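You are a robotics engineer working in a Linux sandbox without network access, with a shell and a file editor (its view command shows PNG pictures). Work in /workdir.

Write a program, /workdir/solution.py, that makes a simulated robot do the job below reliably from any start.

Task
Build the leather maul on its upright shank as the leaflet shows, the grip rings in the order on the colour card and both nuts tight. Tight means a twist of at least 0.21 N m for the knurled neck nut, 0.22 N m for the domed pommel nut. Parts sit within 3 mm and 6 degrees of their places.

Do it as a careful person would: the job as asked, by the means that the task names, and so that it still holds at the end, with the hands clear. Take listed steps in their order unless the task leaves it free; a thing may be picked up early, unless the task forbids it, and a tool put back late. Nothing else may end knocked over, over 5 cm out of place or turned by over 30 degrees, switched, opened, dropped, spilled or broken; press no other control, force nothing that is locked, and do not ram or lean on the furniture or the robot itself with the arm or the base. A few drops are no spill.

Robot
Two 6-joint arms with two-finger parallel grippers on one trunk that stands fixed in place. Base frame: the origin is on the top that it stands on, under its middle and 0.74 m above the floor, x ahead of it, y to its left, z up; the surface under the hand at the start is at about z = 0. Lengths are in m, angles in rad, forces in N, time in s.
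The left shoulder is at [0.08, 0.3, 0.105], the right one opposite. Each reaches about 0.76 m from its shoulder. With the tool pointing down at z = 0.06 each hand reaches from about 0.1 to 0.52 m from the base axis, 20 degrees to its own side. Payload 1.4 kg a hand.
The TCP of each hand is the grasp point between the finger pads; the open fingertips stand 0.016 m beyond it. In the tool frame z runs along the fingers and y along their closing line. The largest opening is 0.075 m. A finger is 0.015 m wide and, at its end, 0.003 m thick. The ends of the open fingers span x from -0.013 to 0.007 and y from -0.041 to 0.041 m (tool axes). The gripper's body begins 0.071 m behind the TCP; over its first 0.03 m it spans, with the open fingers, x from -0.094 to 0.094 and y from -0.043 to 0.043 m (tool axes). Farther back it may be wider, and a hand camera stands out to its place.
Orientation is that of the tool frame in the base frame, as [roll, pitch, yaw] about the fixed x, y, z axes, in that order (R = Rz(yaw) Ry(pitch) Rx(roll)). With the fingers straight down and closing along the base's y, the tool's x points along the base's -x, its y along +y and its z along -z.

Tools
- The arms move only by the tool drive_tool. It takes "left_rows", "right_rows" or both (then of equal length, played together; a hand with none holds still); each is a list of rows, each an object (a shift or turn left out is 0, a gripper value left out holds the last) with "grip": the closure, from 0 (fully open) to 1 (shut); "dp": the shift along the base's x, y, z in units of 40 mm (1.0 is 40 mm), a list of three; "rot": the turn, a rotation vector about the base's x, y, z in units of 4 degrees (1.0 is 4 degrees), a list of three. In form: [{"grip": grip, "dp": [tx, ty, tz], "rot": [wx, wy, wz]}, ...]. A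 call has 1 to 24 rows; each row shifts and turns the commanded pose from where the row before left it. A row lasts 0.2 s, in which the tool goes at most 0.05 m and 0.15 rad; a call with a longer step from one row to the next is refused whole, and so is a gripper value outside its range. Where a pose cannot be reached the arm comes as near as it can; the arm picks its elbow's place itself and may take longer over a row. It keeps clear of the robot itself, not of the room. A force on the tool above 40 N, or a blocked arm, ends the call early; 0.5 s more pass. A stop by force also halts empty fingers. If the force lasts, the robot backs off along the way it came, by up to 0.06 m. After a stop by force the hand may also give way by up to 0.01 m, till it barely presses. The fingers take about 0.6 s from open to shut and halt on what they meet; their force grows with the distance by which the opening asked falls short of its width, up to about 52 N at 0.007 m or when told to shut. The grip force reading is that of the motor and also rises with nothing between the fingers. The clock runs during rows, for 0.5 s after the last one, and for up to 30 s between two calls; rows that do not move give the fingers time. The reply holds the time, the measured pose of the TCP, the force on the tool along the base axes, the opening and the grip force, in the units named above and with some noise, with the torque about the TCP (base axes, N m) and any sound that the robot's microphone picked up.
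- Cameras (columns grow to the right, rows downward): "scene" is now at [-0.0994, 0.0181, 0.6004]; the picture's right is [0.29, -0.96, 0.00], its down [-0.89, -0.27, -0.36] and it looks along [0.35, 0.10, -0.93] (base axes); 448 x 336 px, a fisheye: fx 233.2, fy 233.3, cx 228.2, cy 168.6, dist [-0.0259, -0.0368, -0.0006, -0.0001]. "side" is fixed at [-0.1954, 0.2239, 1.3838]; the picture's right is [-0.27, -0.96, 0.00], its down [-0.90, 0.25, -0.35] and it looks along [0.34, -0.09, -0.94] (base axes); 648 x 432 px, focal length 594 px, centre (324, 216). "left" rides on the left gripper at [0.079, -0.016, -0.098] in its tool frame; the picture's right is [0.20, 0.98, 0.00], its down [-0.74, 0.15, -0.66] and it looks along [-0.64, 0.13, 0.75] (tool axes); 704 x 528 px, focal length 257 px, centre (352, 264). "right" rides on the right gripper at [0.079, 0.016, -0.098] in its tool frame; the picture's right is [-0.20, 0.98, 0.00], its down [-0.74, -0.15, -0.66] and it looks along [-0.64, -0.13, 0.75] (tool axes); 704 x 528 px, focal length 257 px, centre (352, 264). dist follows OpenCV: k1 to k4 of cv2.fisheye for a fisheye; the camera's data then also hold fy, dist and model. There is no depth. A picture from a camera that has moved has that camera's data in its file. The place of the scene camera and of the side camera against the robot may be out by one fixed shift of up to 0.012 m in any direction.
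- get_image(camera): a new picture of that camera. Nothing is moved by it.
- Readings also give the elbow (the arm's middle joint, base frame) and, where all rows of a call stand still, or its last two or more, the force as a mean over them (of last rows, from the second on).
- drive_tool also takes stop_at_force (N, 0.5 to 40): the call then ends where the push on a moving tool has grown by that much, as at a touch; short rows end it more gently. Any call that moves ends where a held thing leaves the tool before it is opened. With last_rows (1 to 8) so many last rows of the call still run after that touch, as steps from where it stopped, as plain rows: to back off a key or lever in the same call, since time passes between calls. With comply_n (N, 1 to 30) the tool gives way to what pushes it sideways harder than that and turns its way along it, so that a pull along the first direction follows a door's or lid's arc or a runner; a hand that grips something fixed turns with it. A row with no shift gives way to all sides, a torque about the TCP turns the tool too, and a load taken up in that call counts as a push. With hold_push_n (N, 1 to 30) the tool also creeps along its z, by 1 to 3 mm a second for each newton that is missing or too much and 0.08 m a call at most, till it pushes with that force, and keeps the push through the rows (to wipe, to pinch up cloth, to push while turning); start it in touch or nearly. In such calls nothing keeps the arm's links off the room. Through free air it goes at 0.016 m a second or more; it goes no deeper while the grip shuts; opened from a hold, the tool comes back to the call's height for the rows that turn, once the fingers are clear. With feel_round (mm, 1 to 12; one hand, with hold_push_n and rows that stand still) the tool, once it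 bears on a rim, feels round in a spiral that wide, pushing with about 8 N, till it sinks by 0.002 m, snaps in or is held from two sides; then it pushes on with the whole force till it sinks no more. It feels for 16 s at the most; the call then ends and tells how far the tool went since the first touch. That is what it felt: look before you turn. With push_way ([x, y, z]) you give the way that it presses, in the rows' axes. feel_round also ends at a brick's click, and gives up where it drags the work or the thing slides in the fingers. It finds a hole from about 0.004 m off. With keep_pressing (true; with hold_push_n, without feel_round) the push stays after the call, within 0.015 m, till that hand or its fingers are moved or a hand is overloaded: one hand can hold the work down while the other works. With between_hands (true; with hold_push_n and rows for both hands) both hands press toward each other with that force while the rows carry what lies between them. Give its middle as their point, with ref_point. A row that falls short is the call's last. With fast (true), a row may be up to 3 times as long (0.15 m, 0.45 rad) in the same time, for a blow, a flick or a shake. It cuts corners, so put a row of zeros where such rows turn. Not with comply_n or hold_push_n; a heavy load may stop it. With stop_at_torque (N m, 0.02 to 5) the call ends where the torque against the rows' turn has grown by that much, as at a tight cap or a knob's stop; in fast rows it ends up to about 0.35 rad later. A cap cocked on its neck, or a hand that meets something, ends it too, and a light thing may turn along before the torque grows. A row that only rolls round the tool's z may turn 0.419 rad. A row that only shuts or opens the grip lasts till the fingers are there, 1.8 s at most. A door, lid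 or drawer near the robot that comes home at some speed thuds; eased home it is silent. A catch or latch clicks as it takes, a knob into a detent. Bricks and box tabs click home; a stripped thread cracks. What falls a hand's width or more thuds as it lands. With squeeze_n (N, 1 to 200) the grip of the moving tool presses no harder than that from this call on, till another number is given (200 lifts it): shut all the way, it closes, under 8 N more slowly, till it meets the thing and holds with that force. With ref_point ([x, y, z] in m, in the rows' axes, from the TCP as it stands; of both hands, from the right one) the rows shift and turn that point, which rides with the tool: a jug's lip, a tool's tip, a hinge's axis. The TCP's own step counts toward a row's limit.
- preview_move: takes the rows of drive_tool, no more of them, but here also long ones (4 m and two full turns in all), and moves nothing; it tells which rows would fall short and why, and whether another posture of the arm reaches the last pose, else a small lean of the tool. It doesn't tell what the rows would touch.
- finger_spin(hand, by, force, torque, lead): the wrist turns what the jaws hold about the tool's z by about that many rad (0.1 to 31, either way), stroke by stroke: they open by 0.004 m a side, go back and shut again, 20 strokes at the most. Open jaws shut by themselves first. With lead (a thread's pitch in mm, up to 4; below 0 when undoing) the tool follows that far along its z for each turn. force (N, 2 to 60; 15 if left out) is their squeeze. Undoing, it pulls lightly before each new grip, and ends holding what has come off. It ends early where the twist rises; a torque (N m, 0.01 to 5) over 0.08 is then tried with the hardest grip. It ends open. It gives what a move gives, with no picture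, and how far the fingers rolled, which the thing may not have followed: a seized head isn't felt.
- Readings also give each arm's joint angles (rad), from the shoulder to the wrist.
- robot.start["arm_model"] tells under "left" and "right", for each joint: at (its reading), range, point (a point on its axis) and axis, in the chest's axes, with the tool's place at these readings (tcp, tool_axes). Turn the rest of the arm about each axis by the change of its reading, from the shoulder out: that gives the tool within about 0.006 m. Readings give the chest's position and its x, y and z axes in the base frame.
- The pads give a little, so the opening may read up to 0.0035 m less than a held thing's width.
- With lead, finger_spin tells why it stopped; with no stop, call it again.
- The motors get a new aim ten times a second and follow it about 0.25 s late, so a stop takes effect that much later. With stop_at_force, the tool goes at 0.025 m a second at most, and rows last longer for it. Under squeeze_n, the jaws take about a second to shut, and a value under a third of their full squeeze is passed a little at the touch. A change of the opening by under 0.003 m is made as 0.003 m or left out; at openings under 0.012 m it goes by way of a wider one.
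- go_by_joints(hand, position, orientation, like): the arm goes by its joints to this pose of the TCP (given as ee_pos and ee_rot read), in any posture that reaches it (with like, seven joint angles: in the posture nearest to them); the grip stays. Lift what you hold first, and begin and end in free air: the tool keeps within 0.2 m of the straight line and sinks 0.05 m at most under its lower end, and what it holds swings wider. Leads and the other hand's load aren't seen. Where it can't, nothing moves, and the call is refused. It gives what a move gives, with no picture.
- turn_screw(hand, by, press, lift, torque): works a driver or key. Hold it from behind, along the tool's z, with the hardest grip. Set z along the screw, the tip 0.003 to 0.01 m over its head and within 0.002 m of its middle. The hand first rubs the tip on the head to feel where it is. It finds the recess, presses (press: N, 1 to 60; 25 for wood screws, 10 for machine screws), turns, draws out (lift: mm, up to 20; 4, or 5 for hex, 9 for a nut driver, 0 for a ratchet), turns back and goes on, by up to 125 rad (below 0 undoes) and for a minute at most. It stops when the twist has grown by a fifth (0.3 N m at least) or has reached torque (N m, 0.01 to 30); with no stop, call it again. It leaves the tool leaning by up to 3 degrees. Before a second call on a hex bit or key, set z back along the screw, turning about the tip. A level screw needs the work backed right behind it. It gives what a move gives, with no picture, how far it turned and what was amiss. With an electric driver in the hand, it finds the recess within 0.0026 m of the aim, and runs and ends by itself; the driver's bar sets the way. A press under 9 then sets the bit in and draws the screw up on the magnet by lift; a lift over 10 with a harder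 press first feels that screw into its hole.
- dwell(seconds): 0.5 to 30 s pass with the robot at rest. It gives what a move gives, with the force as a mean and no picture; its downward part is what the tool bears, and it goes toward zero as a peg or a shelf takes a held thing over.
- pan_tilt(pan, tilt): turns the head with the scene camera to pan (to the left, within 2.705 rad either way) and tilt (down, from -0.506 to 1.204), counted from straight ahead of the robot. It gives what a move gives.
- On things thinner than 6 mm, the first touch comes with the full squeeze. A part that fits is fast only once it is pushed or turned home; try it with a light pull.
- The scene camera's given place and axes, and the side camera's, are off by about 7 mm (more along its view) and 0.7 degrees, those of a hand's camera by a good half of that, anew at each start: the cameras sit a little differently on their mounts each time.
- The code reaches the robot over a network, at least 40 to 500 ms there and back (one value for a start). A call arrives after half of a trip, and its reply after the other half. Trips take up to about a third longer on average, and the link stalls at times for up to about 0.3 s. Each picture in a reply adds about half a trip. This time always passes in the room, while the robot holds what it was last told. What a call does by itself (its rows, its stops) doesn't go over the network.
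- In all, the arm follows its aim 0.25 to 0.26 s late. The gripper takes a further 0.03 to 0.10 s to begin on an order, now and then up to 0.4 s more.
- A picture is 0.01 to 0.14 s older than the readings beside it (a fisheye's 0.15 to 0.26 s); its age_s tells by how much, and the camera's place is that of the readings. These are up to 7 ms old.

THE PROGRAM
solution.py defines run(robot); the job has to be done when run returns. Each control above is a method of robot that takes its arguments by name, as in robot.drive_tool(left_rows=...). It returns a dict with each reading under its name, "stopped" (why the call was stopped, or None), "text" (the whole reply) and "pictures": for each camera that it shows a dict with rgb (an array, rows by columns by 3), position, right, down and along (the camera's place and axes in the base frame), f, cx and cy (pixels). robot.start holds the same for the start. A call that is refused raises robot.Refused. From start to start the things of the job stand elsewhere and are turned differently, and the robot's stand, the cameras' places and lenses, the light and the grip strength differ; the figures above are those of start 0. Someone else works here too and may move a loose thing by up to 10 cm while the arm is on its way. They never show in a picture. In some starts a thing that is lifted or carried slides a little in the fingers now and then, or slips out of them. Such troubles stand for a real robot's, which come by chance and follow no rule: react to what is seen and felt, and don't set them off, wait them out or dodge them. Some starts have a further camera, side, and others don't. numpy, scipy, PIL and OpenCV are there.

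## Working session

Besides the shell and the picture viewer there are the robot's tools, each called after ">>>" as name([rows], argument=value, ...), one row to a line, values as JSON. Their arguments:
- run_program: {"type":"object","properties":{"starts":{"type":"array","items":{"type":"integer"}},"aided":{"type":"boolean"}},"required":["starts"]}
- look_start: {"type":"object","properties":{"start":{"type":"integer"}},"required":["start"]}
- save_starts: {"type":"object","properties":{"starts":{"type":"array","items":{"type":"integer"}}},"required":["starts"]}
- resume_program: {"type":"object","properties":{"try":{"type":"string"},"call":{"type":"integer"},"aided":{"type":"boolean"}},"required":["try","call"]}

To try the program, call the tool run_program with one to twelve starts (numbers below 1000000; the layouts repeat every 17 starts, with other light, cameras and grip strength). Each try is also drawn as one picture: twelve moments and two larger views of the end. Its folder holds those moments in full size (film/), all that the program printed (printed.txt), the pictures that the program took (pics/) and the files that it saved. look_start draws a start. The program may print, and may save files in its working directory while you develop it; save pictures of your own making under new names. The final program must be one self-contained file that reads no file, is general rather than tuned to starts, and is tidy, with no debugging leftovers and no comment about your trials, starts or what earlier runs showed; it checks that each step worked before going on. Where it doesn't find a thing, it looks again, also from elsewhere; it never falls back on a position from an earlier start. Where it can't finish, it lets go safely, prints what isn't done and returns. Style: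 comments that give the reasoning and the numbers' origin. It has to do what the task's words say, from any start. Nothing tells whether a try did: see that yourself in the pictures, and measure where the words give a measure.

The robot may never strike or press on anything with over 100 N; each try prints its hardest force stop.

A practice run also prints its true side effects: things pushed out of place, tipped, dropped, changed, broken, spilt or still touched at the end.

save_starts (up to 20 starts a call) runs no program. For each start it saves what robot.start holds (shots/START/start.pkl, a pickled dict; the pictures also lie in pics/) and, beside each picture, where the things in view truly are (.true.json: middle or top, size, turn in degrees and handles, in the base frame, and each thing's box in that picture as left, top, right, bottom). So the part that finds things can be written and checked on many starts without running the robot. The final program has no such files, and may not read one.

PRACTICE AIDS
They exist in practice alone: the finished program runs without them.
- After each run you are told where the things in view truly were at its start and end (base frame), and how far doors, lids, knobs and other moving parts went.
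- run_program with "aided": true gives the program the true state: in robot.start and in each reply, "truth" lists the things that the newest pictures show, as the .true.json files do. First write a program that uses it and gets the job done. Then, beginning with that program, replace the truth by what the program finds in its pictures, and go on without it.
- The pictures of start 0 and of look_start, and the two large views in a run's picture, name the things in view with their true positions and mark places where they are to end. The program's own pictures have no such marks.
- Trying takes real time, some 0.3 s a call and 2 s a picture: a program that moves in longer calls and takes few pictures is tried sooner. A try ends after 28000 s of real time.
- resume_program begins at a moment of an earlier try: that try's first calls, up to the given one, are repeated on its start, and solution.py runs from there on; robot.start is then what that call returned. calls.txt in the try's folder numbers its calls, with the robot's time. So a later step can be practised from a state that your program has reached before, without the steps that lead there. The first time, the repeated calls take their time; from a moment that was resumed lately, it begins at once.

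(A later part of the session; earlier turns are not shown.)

View /workdir/view/a.png

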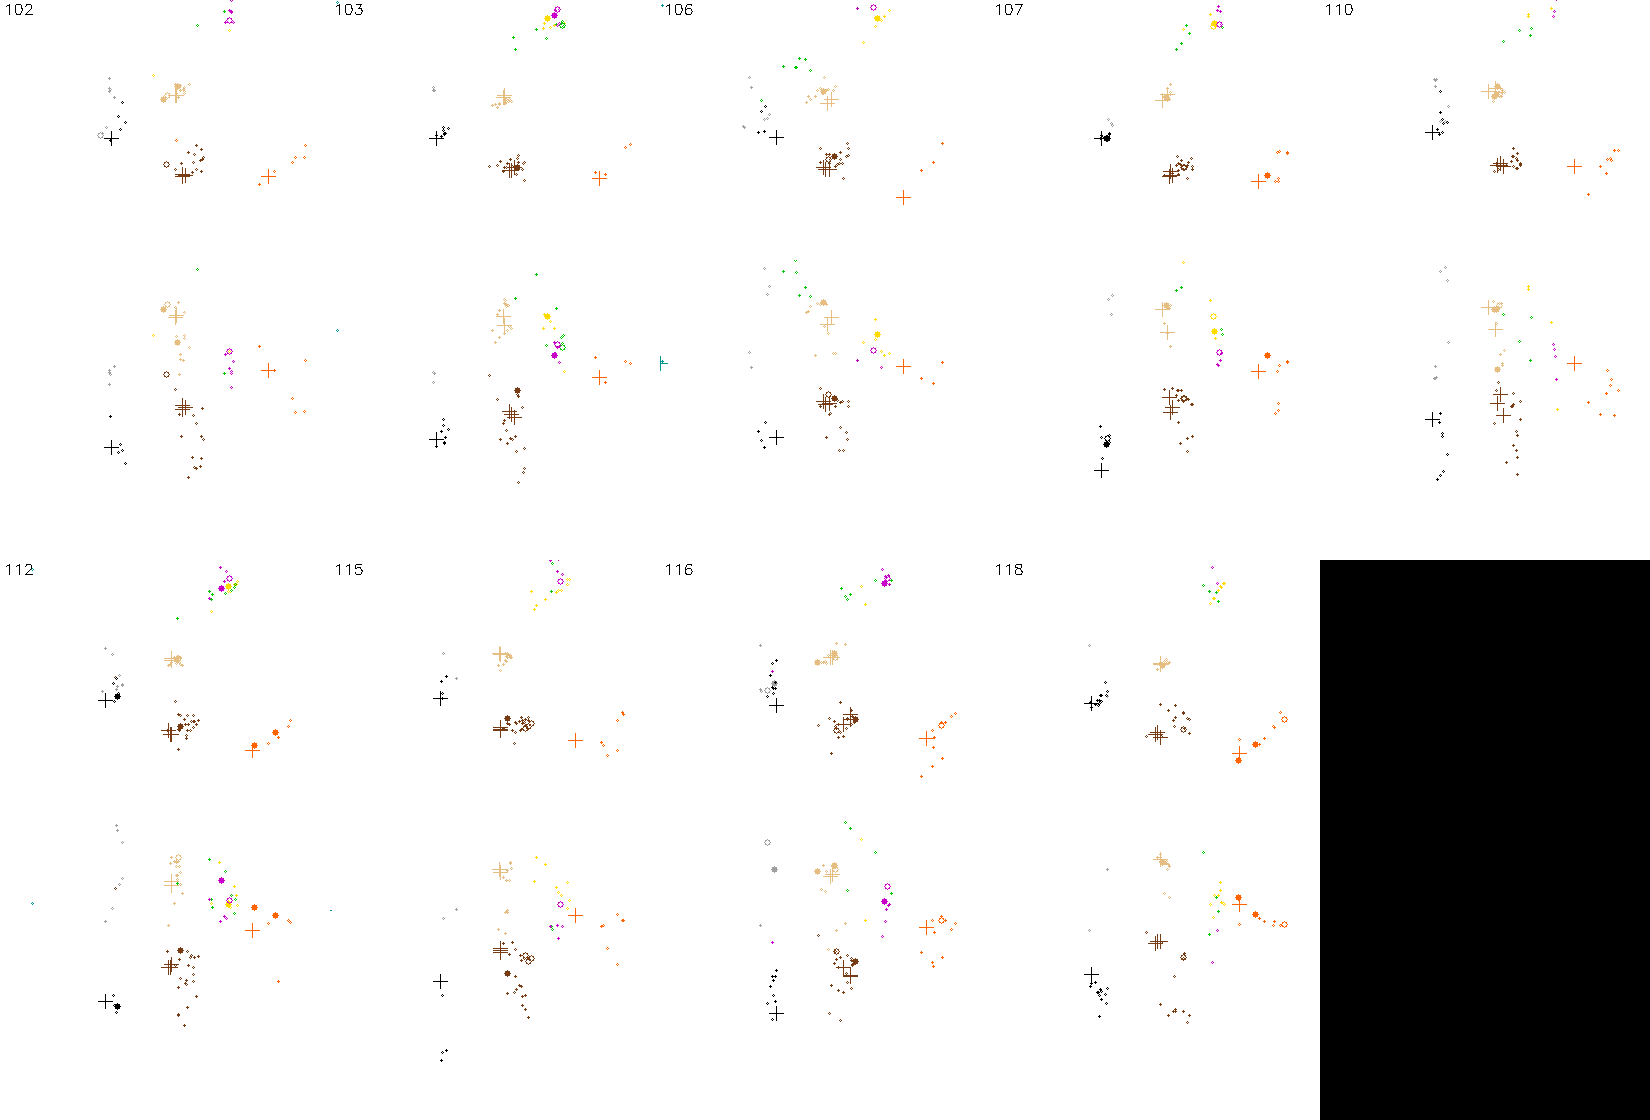

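```bash
cd /workdir/src; wc -l p*.py; cat build.py; cat p1_arm.py
```

```text
   238 p1_arm.py
   156 p2_room.py
   320 p3_see.py
   278 p4_map.py
   157 p5_move.py
   206 p6_look.py
   609 p7_job.py
  1964 total
"""python3 build.py [dev]: concatenate the sections into solution.py"""
import sys,glob,os
os.chdir('/workdir/src'); dev=len(sys.argv)>1
out=open('p0_head.txt').read() if os.path.exists('p0_head.txt') else ''
for f in sorted(glob.glob('p[1-9]_*.py')):
    L=[l for l in open(f).read().split('\n') if not l.endswith('# build') and (dev or not l.endswith('# dev'))]
    out+='\n'.join(L).rstrip('\n')+'\n'
if dev:
    out=out.replace('from dev_note import','import sys; sys.path.insert(0,"/workdir/src")\nfrom dev_note import',1)+'\nimport dev_note\nrun=dev_note.logged(run,globals())\n'
    out=out.replace('print(f"Trying again','note("TROUBLE",trouble); print(f"Trying again').replace('print(f"Stopped','note("STOPPED",trouble); print(f"Stopped')
else:
    while '\n\n\n\n' in out: out=out.replace('\n\n\n\n','\n\n\n')
open('/workdir/solution.py','w').write(out); compile(out,'s','exec'); print(len(out.split('\n')),'lines')
import cv2
import numpy as np
from scipy.ndimage import maximum_filter
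from scipy.optimize import linear_sum_assignment
from scipy.spatial.distance import cdist
from scipy.spatial.transform import Rotation

UP = np.array([0.0, 0.0, 1.0])
DEG = np.pi / 180
from dev_note import note, checkpoint, dump, dump_seat, true_state, true_nut  # dev


class Trouble(Exception):
    """A step that did not work; the text says which."""


# ---------------------------------------------------------------------------- geometry

def norm(v):
    return np.linalg.norm(v, axis=-1)


def unit(v):
    return v / np.maximum(norm(v), 1e-12)[..., None]


def rot(vector):
    return Rotation.from_rotvec(vector).as_matrix()


def rotvec(R):
    return Rotation.from_matrix(R).as_rotvec()


def turn(axis, angle):
    """Rotations about x, y or z (0, 1, 2) for an array of angles."""
    i, j = (axis + 1) % 3, (axis + 2) % 3
    R = np.zeros(np.shape(angle) + (3, 3))
    R[..., axis, axis] = 1
    R[..., i, i] = R[..., j, j] = np.cos(angle)
    R[..., j, i] = np.sin(angle)
    R[..., i, j] = -R[..., j, i]
    return R


def aim(yaw, pitch):
    """Tool axes with the closing line level and the fingers `pitch` up from straight down,
    leaning toward the compass direction `yaw`."""
    return turn(2, yaw) @ turn(1, np.pi - pitch)


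def at_height(xy, z):
    xy = np.asarray(xy)[..., :2]
    return np.concatenate([xy, np.zeros(xy.shape[:-1] + (1,)) + np.asarray(z)[..., None]], -1)


def grid(*axes):
    return np.stack(np.meshgrid(*axes, indexing="ij"), -1).reshape(-1, len(axes))


def picture_pose(picture):
    axes = np.array([picture["right"], picture["down"], picture["along"]]).T
    return np.array(picture["position"], float), Rotation.from_matrix(axes).as_matrix()


# ---------------------------------------------------------------------------- one arm

# Balls that cover the gripper, as x, y, z, radius in tool axes: the data sheet's spans, and
# the fingers' taper as the hand's own camera shows it. A finger's y counts from its pad.
FINGER_BALLS = np.array([[-0.003, 0.002, 0.010, 0.009], [-0.005, 0.004, -0.006, 0.012],
                         [-0.012, 0.008, -0.028, 0.017], [-0.008, 0.013, -0.058, 0.019],
                         [-0.045, 0.013, -0.058, 0.024]])
BODY_BALLS = np.array([[-0.019, 0.022, -0.092, 0.028], [-0.019, -0.022, -0.092, 0.028],
                       [-0.069, 0.022, -0.092, 0.028], [-0.069, -0.022, -0.092, 0.028],
                       [-0.044, 0.0, -0.125, 0.036], [-0.044, 0.0, -0.170, 0.055]])
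CAMERA_BALL = 2 * len(FINGER_BALLS) + len(BODY_BALLS)      # the ball that follows these
FULL_GAP = 0.075
# Corners of the last 36 mm of a finger, from its outline in the hand's own pictures.
FINGER_END = np.array([[5.2, 0.5, 16], [5.2, 3.5, 16], [-7.4, 0.5, 16], [-7.4, 3.5, 16],
                       [-8.2, 0.5, -20], [6.1, 0.5, -20], [6.1, 8.6, -20]]) / 1000


class Arm:
    """Kinematics of one arm, as read and as it truly stands.

    Joint angles q always mean readings. The true pose differs from the read one by degrees
    and centimetres; `errors` describes that and is estimated from the arm's own pictures:
    6 joint offsets, sag per N m of joints 2 to 4, shift (3) and tilt (2) of the foot, and
    shift (3) and turn (3) of the camera on its mount. USUAL and SPREAD are the mean and the
    scatter that such fits give for this make of arm; its foot leans back by a degree.
    """

    USUAL = np.r_[np.zeros(6), 0.06 * DEG, np.zeros(6), -1 * DEG, np.zeros(6)]
    SPREAD = np.r_[np.array([0.7, 1.2, 1.2, 3, 1.5, 3, 0.05, 0.15, 0.35]) * DEG, 0.015, 0.008, 0.006,
                   [0.45 * DEG] * 2, [0.004] * 3, [0.35 * DEG] * 3]
    AXES = (2, 1, 1, 1, 0, 2)

    def __init__(self, start, hand):
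        self.hand = hand
        self.errors = self.USUAL
        self.load = None
        self._measure(start["arm_model"][hand], np.array(start["chest position"]))
        self.read(start)
        p, R = self.fk(self.q)
        eye, eye_axes = picture_pose(start["pictures"][hand])
        self.eye, self.eye_axes = R.T @ (eye - p), R.T @ eye_axes
        self.poses = self._free_poses()

    def _measure(self, model, chest):
        """Link vectors, from the maker's model turned back to where the arm stands straight up."""
        used = [i for i, axis in enumerate(model["axis"]) if np.any(axis)]
        axes, points = unit(np.array(model["axis"])[used]), np.array(model["point"])[used] + chest
        tcp = np.array(model["tcp"]) + chest
        straight = np.array([0, 0, 0, 0, np.pi / 2, 0])
        for i in reversed(range(6)):
            R = rot(axes[i] * (straight[i] - model["at"][used[i]]))
            tcp = points[i] + R @ (tcp - points[i])
            points[i + 1:] = points[i] + (points[i + 1:] - points[i]) @ R.T
            axes[i + 1:] = axes[i + 1:] @ R.T
        sign = np.sign(axes[range(6), self.AXES])
        self.limits = np.sort((np.array(model["range"])[used] - straight[:, None]) * sign[:, None])
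        wrist = [points[5, 0], 0, points[4, 2]]
        nodes = np.array([points[0] * [1, 1, 0], *points[1:4], wrist, wrist, tcp])
        nodes[:, 1] = points[0, 1]
        self.foot, self.links = nodes[0], np.diff(nodes, axis=0)

    def _free_poses(self):
        """A fixed spread of postures above the table, to look from and to route through."""
        low = [0.10, -110 * DEG, 0.10, -70 * DEG, -15 * DEG, -20 * DEG]
        high = [0.45, 110 * DEG, 0.40, 70 * DEG, 65 * DEG, 20 * DEG]
        reach, bearing, z, yaw, pitch, roll = np.random.default_rng(0).uniform(low, high, (30000, 6)).T
        p = self.foot + np.c_[reach * np.cos(bearing), reach * np.sin(bearing), z]
        q, room = self.ik(p, aim(bearing + yaw, pitch) @ turn(2, roll))
        # Nothing is known of the room beside and behind the table, so the hand stays over it.
        return q[(room > 0.12) & (abs(p[:, 1]) < 0.52) & (p[:, 0] > 0.08)]

    def read(self, reply):
        R = Rotation.from_euler("xyz", reply[self.hand + "_ee_rot"]).as_matrix()
        self.q = self.ik(np.array(reply[self.hand + "_ee_pos"]), R)[0]
        self.gap = reply[self.hand + "_finger_gap"]
        self.force = np.array(reply[self.hand + "_force"])
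        self.torque = np.array(reply[self.hand + "_wrist_torque"])

    def _chain(self, q):
        """Places of foot, joints and TCP, and the tool's axes."""
        R, points = np.eye(3), [self.foot + np.zeros(q.shape[:-1] + (3,))]
        for i, axis in enumerate(self.AXES):
            R = R @ turn(axis, q[..., i])
            points.append(points[-1] + R @ self.links[i])
        return np.stack(points, -2), R

    def fk(self, q):
        points, R = self._chain(q)
        return points[..., -1, :], R

    def ik(self, p, R):
        """Elbow-up joint angles, and the room (rad) left to the nearest limit."""
        wrist = p - R @ self.links[5] - self.foot
        q1 = np.arctan2(wrist[..., 1], wrist[..., 0])
        M = turn(2, -q1) @ R
        lean = np.arctan2(M[..., 0, 2], M[..., 2, 2]) % (2 * np.pi)
        q5 = -np.arcsin(np.clip(M[..., 1, 2], -1, 1))
        q6 = np.arctan2(M[..., 1, 0], M[..., 1, 1])
        x = norm(wrist[..., :2]) - self.links[0, 0] - self.links[3, 2] * np.sin(lean)
        z = wrist[..., 2] - self.links[0, 2] - self.links[3, 2] * np.cos(lean)
        a, b = norm(self.links[1:3])
        bend = np.arccos(np.clip((x * x + z * z - a * a - b * b) / (2 * a * b), -1, 1))
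        q2 = np.arctan2(x, z) - np.arctan2(b * np.sin(bend), a + b * np.cos(bend))
        q3 = bend - np.arctan2(self.links[2, 0], self.links[2, 2])
        q = np.stack([q1, q2, q3, lean - q2 - q3, q5, q6], -1)
        return q, self.room(q)

    def room(self, q):
        # Under 0.55 rad on joint 3 the elbow is nearly straight and the arm steers badly.
        return np.minimum(np.minimum(q - self.limits[:, 0], self.limits[:, 1] - q).min(-1), q[..., 2] - 0.55)

    def _bend(self, q, errors):
        """True joint angles less read ones. Weights (N m at full lever) are rough guesses for an
        arm of this size; the estimated sag makes up for them."""
        hand = 1.3 * np.sin(q[..., 1:4].sum(-1))
        forearm = 4.8 * np.sin(q[..., 1:3].sum(-1) + np.arctan2(self.links[2, 0], self.links[2, 2]))
        upper_arm = 8.0 * np.sin(q[..., 1])
        bend = np.zeros(q.shape) + errors[:6]
        bend[..., 1:4] += errors[6:9] * np.stack([hand + forearm + upper_arm, hand + forearm, hand], -1)
        return bend

    def skeleton(self, q, errors=None):
        errors = self.errors if errors is None else errors
        points, R = self._chain(q + self._bend(q, errors))
        tilt = rot([*errors[12:14], 0])
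        return self.foot + errors[9:12] + (points - self.foot) @ tilt.T, tilt @ R

    def tool(self, q=None, errors=None):
        """Where the TCP truly is, and the tool's true axes."""
        points, R = self.skeleton(self.q if q is None else q, errors)
        return points[..., -1, :], R

    def camera(self, q=None, errors=None):
        errors = self.errors if errors is None else errors
        p, R = self.tool(q, errors)
        return p + R @ (self.eye + errors[14:17]), R @ rot(errors[17:20]) @ self.eye_axes

    def solve(self, p, R):
        """Readings at which the tool truly stands at p, R, and their room."""
        tilt = rot([*self.errors[12:14], 0])
        true, room = self.ik(self.foot + (p - self.foot - self.errors[9:12]) @ tilt, tilt.T @ R)
        q = true - self._bend(true - self._bend(true, self.errors), self.errors)
        return q, np.minimum(room + 0.1, self.room(q))

    def frames(self, q, points):
        """Whether the camera at each posture has each point in the part of its picture that the
        fingers leave free, and the lines from the camera to the points."""
        eye, axes = self.camera(q)
        rays = points - eye[..., None, :]
        local = rays @ axes
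        across, down = np.moveaxis(local[..., :2] / np.maximum(local[..., 2:], 1e-3), -1, 0)
        return (abs(across) < 1.2) & (down > -0.88) & (down < np.where(abs(across) > 0.7, 0, -0.3)), rays

    def finger(self, side):
        """Corners of a finger's end (side 1 or -1) in tool axes."""
        return (FINGER_END + [0, self.gap / 2, 0]) * [1, side, 1]

    def hand_balls(self, gap):
        """Fingers first, then body, camera and what is carried."""
        finger = FINGER_BALLS + [0, gap / 2, 0, 0]
        balls = [finger, finger * [1, -1, 1, 1], BODY_BALLS, [[*self.eye, 0.024]]]
        if self.load:
            balls.append([[*self.load.centre, self.load.shape.bulk]])
        return np.concatenate(balls)

    def balls(self, q=None, gap=None):
        """Centres and radii of balls that cover the hand and then, five each, forearm and upper arm."""
        points, R = self.skeleton(self.q if q is None else q)
        hand = self.hand_balls(self.gap if gap is None else gap)
        along = np.linspace(1, 0.2, 5)[:, None]
        centres = [points[..., 6:, :] + hand[:, :3] @ np.swapaxes(R, -1, -2)]
        centres += [points[..., [i], :] * (1 - along) + points[..., [i + 1], :] * along for i in (2, 1)]
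        return np.concatenate(centres, -2), np.r_[hand[:, 3], [0.045] * 10]
```

```bash
cd /workdir/src; cat p2_room.py
```

```text
from p1_arm import *  # build


# ---------------------------------------------------------------------------- the things

class Shape:
    """A turned part, given by the radius of the bore in its top face and by its outline as
    (radius, height) pairs, all in mm."""

    def __init__(self, name, bore, *outline):
        self.name, self.bore = name, bore / 1000
        self.profile = np.array(outline) / 1000
        self.radius, self.height = self.profile.max(0)
        self.middle = self.height / 2
        # Fingertips go almost down to the table, but take the tall head above its middle.
        self.hold = 0.003 if self.height < 0.03 else 0.04
        self.bulk = np.hypot(self.radius, self.height / 2)
        angle = np.linspace(0, 2 * np.pi, 48, endpoint=False)
        self.points = np.array([[r * np.cos(a), r * np.sin(a), z - self.middle]
                                for r, z in self.profile for a in angle])


# Sizes of the kit, measured in calibrated pictures.
HEAD = Shape("head", 6.2, (25, 0), (28, 3), (28, 57), (25, 60))
WIDE_WASHER = Shape("wide washer", 6, (22, 0), (23, 1), (23, 7), (22, 8))
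NECK_NUT = Shape("neck nut", 5.6, (15.5, 0), (16.3, 1), (16.3, 13), (15.5, 14))
RING = Shape("ring", 4.2, (15, 0), (16, 1), (16, 9), (15, 10))
SMALL_WASHER = Shape("small washer", 4.2, (15, 0), (16, 1), (16, 7), (15, 8))
POMMEL = Shape("pommel nut", 0, (14, 0), (17, 4), (18, 10), (17, 15), (14, 19), (7, 22))
# The leaflet's order, from the bottom up.
ORDER = [HEAD, WIDE_WASHER, NECK_NUT] + [RING] * 9 + [SMALL_WASHER, POMMEL]
PLATE = np.array([0.09, 0.12, 0.008])    # the board under the socket
SOCKET_TOP = 0.020
SEATS = SOCKET_TOP + np.cumsum([0] + [shape.height for shape in ORDER])
TIP = 0.211                              # height of the shank's upper end
ROD = 0.004                              # radius of its upper half
LEAN = 30 * DEG                          # card and leaflet lean back by this
ARMS_APART = 0.04                        # the robot itself keeps its arms this far apart


class Box:
    """An upright box. `size` is along its heading, across it, and up."""

    def __init__(self, xy, yaw, size):
        self.xy, self.yaw, self.size = np.array(xy, float), yaw, np.array(size)

    def local(self, points):
        return (points - at_height(self.xy, 0)) @ turn(2, self.yaw)

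    def distance(self, points):
        return norm(np.maximum(abs(self.local(points)) - self.size * [0.5, 0.5, 1], 0))


class Sign(Box):
    """Card or leaflet: a sheet that leans back over its foot and faces against its heading."""

    def distance(self, points):
        x, _, z = np.moveaxis(self.local(points), -1, 0)
        return np.maximum(super().distance(points), z * np.sin(LEAN) - (x + self.size[0] / 2) * np.cos(LEAN))

    def face(self, right, up):
        """Points of the sheet, counted from the middle of its lower edge."""
        local = np.stack(np.broadcast_arrays(up * np.sin(LEAN) - self.size[0] / 2, -right, up * np.cos(LEAN)), -1)
        return at_height(self.xy, 0) + local @ turn(2, self.yaw).T


CARD_SIZE = (0.100, 0.200, 0.135)
LEAFLET_SIZE = (0.193, 0.420, 0.265)
# The card's nine colour stripes, from number 1 at the head end: 0.064 wide, 0.01 high.
STRIPES = 0.0305 + 0.01137 * np.arange(9)
STRIPE_MIDDLE = 0.004


class Room:
    """What is known to stand on the table, and how far points are from it."""

    def __init__(self, start):
        self.arms = [Arm(start, hand) for hand in ("left", "right")]
        self.things = []
        self.card = self.leaflet = self.plate = None
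        self.base_plates = [Box(arm.foot[:2], 0, (0.072, 0.2, 0.006)) for arm in self.arms]
        self.guarded = [Box(arm.foot[:2], 0, (0.075, 0.215, 0.06)) for arm in self.arms]
        self.built = SOCKET_TOP           # how high the shank is filled
        # Until the survey is done, the head's camera and each arm can be 25 mm out.
        self.doubt = 0.04

    def other(self, arm):
        return self.arms[arm is self.arms[0]]

    def posts(self, skip=None):
        """Upright cylinders as x, y, radius, top."""
        posts = [(-0.02, 0, 0.06, 0.25), (-0.07, 0, 0.06, 0.7)]      # the head's mast leans back
        posts += [(*thing.xy, thing.shape.radius, thing.shape.height) for thing in self.things if thing is not skip]
        if self.plate and skip is not self.plate:
            # The socket, then head, grip and rod with the 2 to 3 mm that they can lean.
            steps = (0.033, SOCKET_TOP), (0.03, min(self.built, SEATS[2])), (0.019, self.built), (ROD + 0.003, TIP)
            posts += [(*self.plate.xy, *step) for step in steps]
        return np.array(posts)

    def distance(self, points, skip=None):
        """Distance to all but the table top and the arms."""
        posts = self.posts(skip)
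        nearest = cylinder_distance(points, posts)
        return np.minimum(nearest, self.box_distance(points))

    def box_distance(self, points):
        boxes = (self.card, self.leaflet, self.plate, *self.base_plates)
        return np.min([box.distance(points) for box in boxes if box], 0)

    def arm_distance(self, points, arm):
        centres, radii = arm.balls()
        nearest = (cdist(points.reshape(-1, 3), centres) - radii).min(1).reshape(points.shape[:-1])
        return np.minimum(nearest, self.base_distance(points, arm))

    @staticmethod
    def base_distance(points, arm):
        return cylinder_distance(points, np.array([[*arm.foot[:2], 0.055, 0.155]]))

    def guard_distance(self, points):
        """The robot refuses to bring a hand nearer to its feet than this, as preview_move tells."""
        return np.min([box.distance(points) for box in self.guarded] + [self.base_distance(points, arm) for arm in self.arms], 0)

    def clearance(self, arm, q, gap=None, touching=None, alone=False):
        """Free space around the arm at postures q. With `touching`, fingers and load may meet
        that thing and the table; with `alone`, the other arm is taken to be out of the way."""
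        centres, radii = arm.balls(q, gap)
        hand = len(radii) - 10
        free = np.minimum(self.distance(centres) - self.doubt, centres[..., 2])
        if touching:
            working = list(range(2 * len(FINGER_BALLS))) + [hand - 1] * bool(arm.load)
            free[..., working] = self.distance(centres[..., working, :], touching)
        if not alone:
            free = np.minimum(free, self.arm_distance(centres, self.other(arm)) - ARMS_APART)
        upper_arm = norm(centres[..., :hand, None, :] - centres[..., None, -5:, :]).min(-1) - 0.035
        own = np.minimum(upper_arm, self.guard_distance(centres[..., :hand, :]))
        # The robot also keeps the camera, as it reads it, off the shoulder, which stands 0.04 out from the first axis.
        camera = centres[..., CAMERA_BALL, :] - arm.errors[9:12] - 0.04 * turn(2, q[..., 0])[..., 0]
        shoulder = cylinder_distance(camera, np.array([[*arm.foot[:2], 0.036, 0.155]]))
        own[..., CAMERA_BALL] = np.minimum(own[..., CAMERA_BALL], shoulder)
        free[..., :hand] = np.minimum(free[..., :hand], own)
        return (free - radii).min(-1)

    def in_sight(self, arm, q, points, stop_short=0.035):
        """Whether the camera of the arm at posture q has a free line to each point."""
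        eye = arm.camera(q)[0]
        rays = points - eye
        samples = eye + np.linspace(0.02, norm(rays) - stop_short, 40)[..., None] * unit(rays)
        free = np.minimum(self.distance(samples), self.arm_distance(samples, self.other(arm)))
        return np.minimum(free, self.base_distance(samples, arm)).min(0) > 0


def cylinder_distance(points, posts):
    flat = points.reshape(-1, 3)
    beside = np.maximum(cdist(flat[:, :2], posts[:, :2]) - posts[:, 2], 0)
    above = np.maximum(flat[:, 2:] - posts[:, 3], 0)
    return np.sqrt((beside * beside + above * above).min(1)).reshape(points.shape[:-1])
```

```bash
cd /workdir/src; cat p5_move.py
```

```text
from p4_map import *  # build


# ---------------------------------------------------------------------------- moving

FELL_SHORT = "out of reach"


class Mover:
    """Drives the arms along free paths."""

    MARGIN = 0.02      # the soft joints leave the tool up to about a centimetre off its path

    def __init__(self, robot, room):
        self.robot, self.room = robot, room

    def drive(self, arm, rows, **options):
        """Play the rows; returns why they were cut short, or None."""
        for first in range(0, len(rows), 24):
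            try:
                reply = self.robot.drive_tool(**{arm.hand + "_rows": rows[first:first + 24]}, **options)
            except self.robot.Refused as refusal:
                raise Trouble(f"a move of the {arm.hand} arm was refused ({refusal})") from None
            for each in self.room.arms:
                each.read(reply)
            # A row that the robot will not finish ends the call too, but is told only in words.
            stopped = reply["stopped"] or next((line for line in reply["text"].splitlines() if FELL_SHORT in line), None)
            if stopped:
                return stopped
        return None

    def follow(self, arm, postures):
        """Go through the postures, one row each, and come to rest. The rows count from where
        the arm is read, so whatever the command was ahead of it (friction, load) is kept."""
        p, R = arm.fk(np.vstack([arm.q, postures]))
        turns = rotvec(R[1:] @ np.swapaxes(R[:-1], 1, 2))
        rows = [{"dp": (shift / 0.04).tolist(), "rot": (angle / (4 * DEG)).tolist()}
                for shift, angle in zip(np.diff(p, axis=0), turns)]
        return self.drive(arm, rows + [{}])

    def pass_through(self, arm, postures):
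        stopped = self.follow(arm, postures)
        if stopped:
            raise Trouble(f"the {arm.hand} arm was stopped ({stopped})")

    def grip(self, arm, gap, squeeze=None):
        options = {"squeeze_n": squeeze} if squeeze else {}
        self.drive(arm, [{"grip": float(np.clip(1 - gap / FULL_GAP, 0, 1))}], **options)

    def slide(self, arm, p, R, step=0.015):
        """Straight to the true pose p, R, by `step` a row."""
        p0, R0 = arm.tool()
        angle = rotvec(R @ R0.T)
        count = int(max(norm(p - p0) / step, norm(angle) / 0.1)) + 1
        part = np.arange(1, count + 1)[:, None] / count
        postures, room = arm.solve(p0 + part * (p - p0), rot(part * angle) @ R0)
        if room[-1] < -0.02:
            raise Trouble(f"the {arm.hand} arm cannot reach there")
        self.pass_through(arm, postures)

    def settle(self, arm, p, R, within, tries=5):
        """Repeat the last bit of a move until friction has let the tool arrive."""
        for _ in range(tries):
            if norm(arm.tool()[0] - p) < within:
                return True
            self.slide(arm, p, R)
        return norm(arm.tool()[0] - p) < within

    def route(self, arm, goal):
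        """Postures through which straight joint moves lead to the goal, or None."""
        ends = np.array([arm.q, goal])
        at_ends = self.room.clearance(arm, ends) - 0.002

        def free(a, b):
            q = a + np.linspace(0, 1, 34)[1:-1, None, None] * (b - a)
            # Close to an end that is itself tight, the path only has to gain space gradually.
            needed = (at_ends + 0.04 * norm(q[..., None, :] - ends)).min(-1)
            return (self.room.clearance(arm, q) > np.minimum(needed, self.MARGIN)).all(0)

        if free(ends[:1], ends[1:])[0]:
            return [goal]
        detour = norm(arm.poses - ends[0]) + norm(arm.poses - goal)
        vias = arm.poses[np.argsort(detour)[:1500:3]]
        vias = vias[self.room.clearance(arm, vias) > 1.5 * self.MARGIN][:200]
        from_start, to_goal = [], []
        for first in range(0, len(vias), 20):
            some = vias[first:first + 20]
            a, b = free(ends[0], some), free(some, goal)
            if (a & b).any():
                return [some[np.argmax(a & b)], goal]
            from_start += list(some[a])
            to_goal += list(some[b])
        for via in from_start[:15] if to_goal else []:
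            joined = free(via, np.array(to_goal[:20]))
            if joined.any():
                return [via, to_goal[np.argmax(joined)], goal]
        return None

    def travel(self, arm, goal):
        """Go to the posture by a free route; False if there is none."""
        route = self.route(arm, goal)
        for q in route or []:
            p, R = arm.fk(np.linspace(arm.q, q, 30))
            length = norm(np.diff(p, axis=0)).max() * 29
            angle = norm(rotvec(R[1:] @ np.swapaxes(R[:-1], 1, 2))).max() * 29
            # Easing in and out peaks at pi/2 of the mean step; a row allows 0.05 m and 0.15 rad.
            count = int(np.pi / 2 * max(length / 0.04, angle / 0.14)) + 1
            eased = (1 - np.cos(np.pi * np.arange(1, count + 1) / count)) / 2
            stopped = self.follow(arm, arm.q + eased[:, None] * (q - arm.q))
            if stopped and FELL_SHORT in stopped:
                return False
            if stopped:
                raise Trouble(f"the {arm.hand} arm was stopped on its way ({stopped})")
        return route is not None

    def go(self, arm, goal, within=0.0):
        """Travel to the posture, with the other arm moved aside if it is in the way."""
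        other = self.room.other(arm)
        self.make_way(other, goal[None])
        if norm(arm.q - goal) < within or self.travel(arm, goal):
            return
        self.make_way(other, np.linspace(arm.q, goal, 8))
        if not (self.travel(arm, goal) or self.park(other) and self.travel(arm, goal)):
            raise Trouble(f"the {arm.hand} arm finds no free way")

    def rests(self, arm):
        """Postures with the hand drawn back over its own foot; the first points a little outward."""
        bearing = np.sign(arm.foot[1]) * np.array([25, 45, 65, 85, 5, -15]) * DEG
        p = arm.foot + np.c_[0.15 * np.cos(bearing), 0.15 * np.sin(bearing), np.full(6, 0.27)]
        return arm.solve(p, aim(bearing, np.full(6, 45 * DEG)))[0]

    def make_way(self, arm, postures):
        """Get this arm clear of the postures that the other one is about to take."""
        centres = self.room.other(arm).balls(postures)[0].reshape(-1, 3)
        radii = np.tile(self.room.other(arm).balls()[1], len(postures))
        choices = np.vstack([arm.q, self.rests(arm)])
        apart = np.array([(cdist(centres, c) - r - radii[:, None]).min() for c, r in map(arm.balls, choices)])
        for k in np.argsort(-np.minimum(apart, ARMS_APART + 0.035), kind="stable"):
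            if k == 0 or self.travel(arm, choices[k]):
                return

    def park(self, arm):
        return any(norm(arm.q - q) < 0.1 or self.travel(arm, q) for q in self.rests(arm))

    def go_to_best(self, arm, postures, merit, share=lambda q: 1):
        """Travel to the free posture with the most merit. `share` tells how much of a posture's
        merit holds; it is slow, so only the most promising ones are asked."""
        order = np.argsort(-merit)[:min(400, np.count_nonzero(merit > 0))]
        if len(order):
            order = order[self.room.clearance(arm, postures[order]) > 0.03]
        ranked = []
        for k in order[:80]:
            if len(ranked) > 3 and merit[k] < ranked[0][0]:
                break
            ranked = sorted(ranked + [(merit[k] * share(postures[k]), k)], reverse=True)
            ranked = [item for item in ranked if item[0] > 0]
        return any(self.travel(arm, postures[k]) for _, k in ranked[:5])
```

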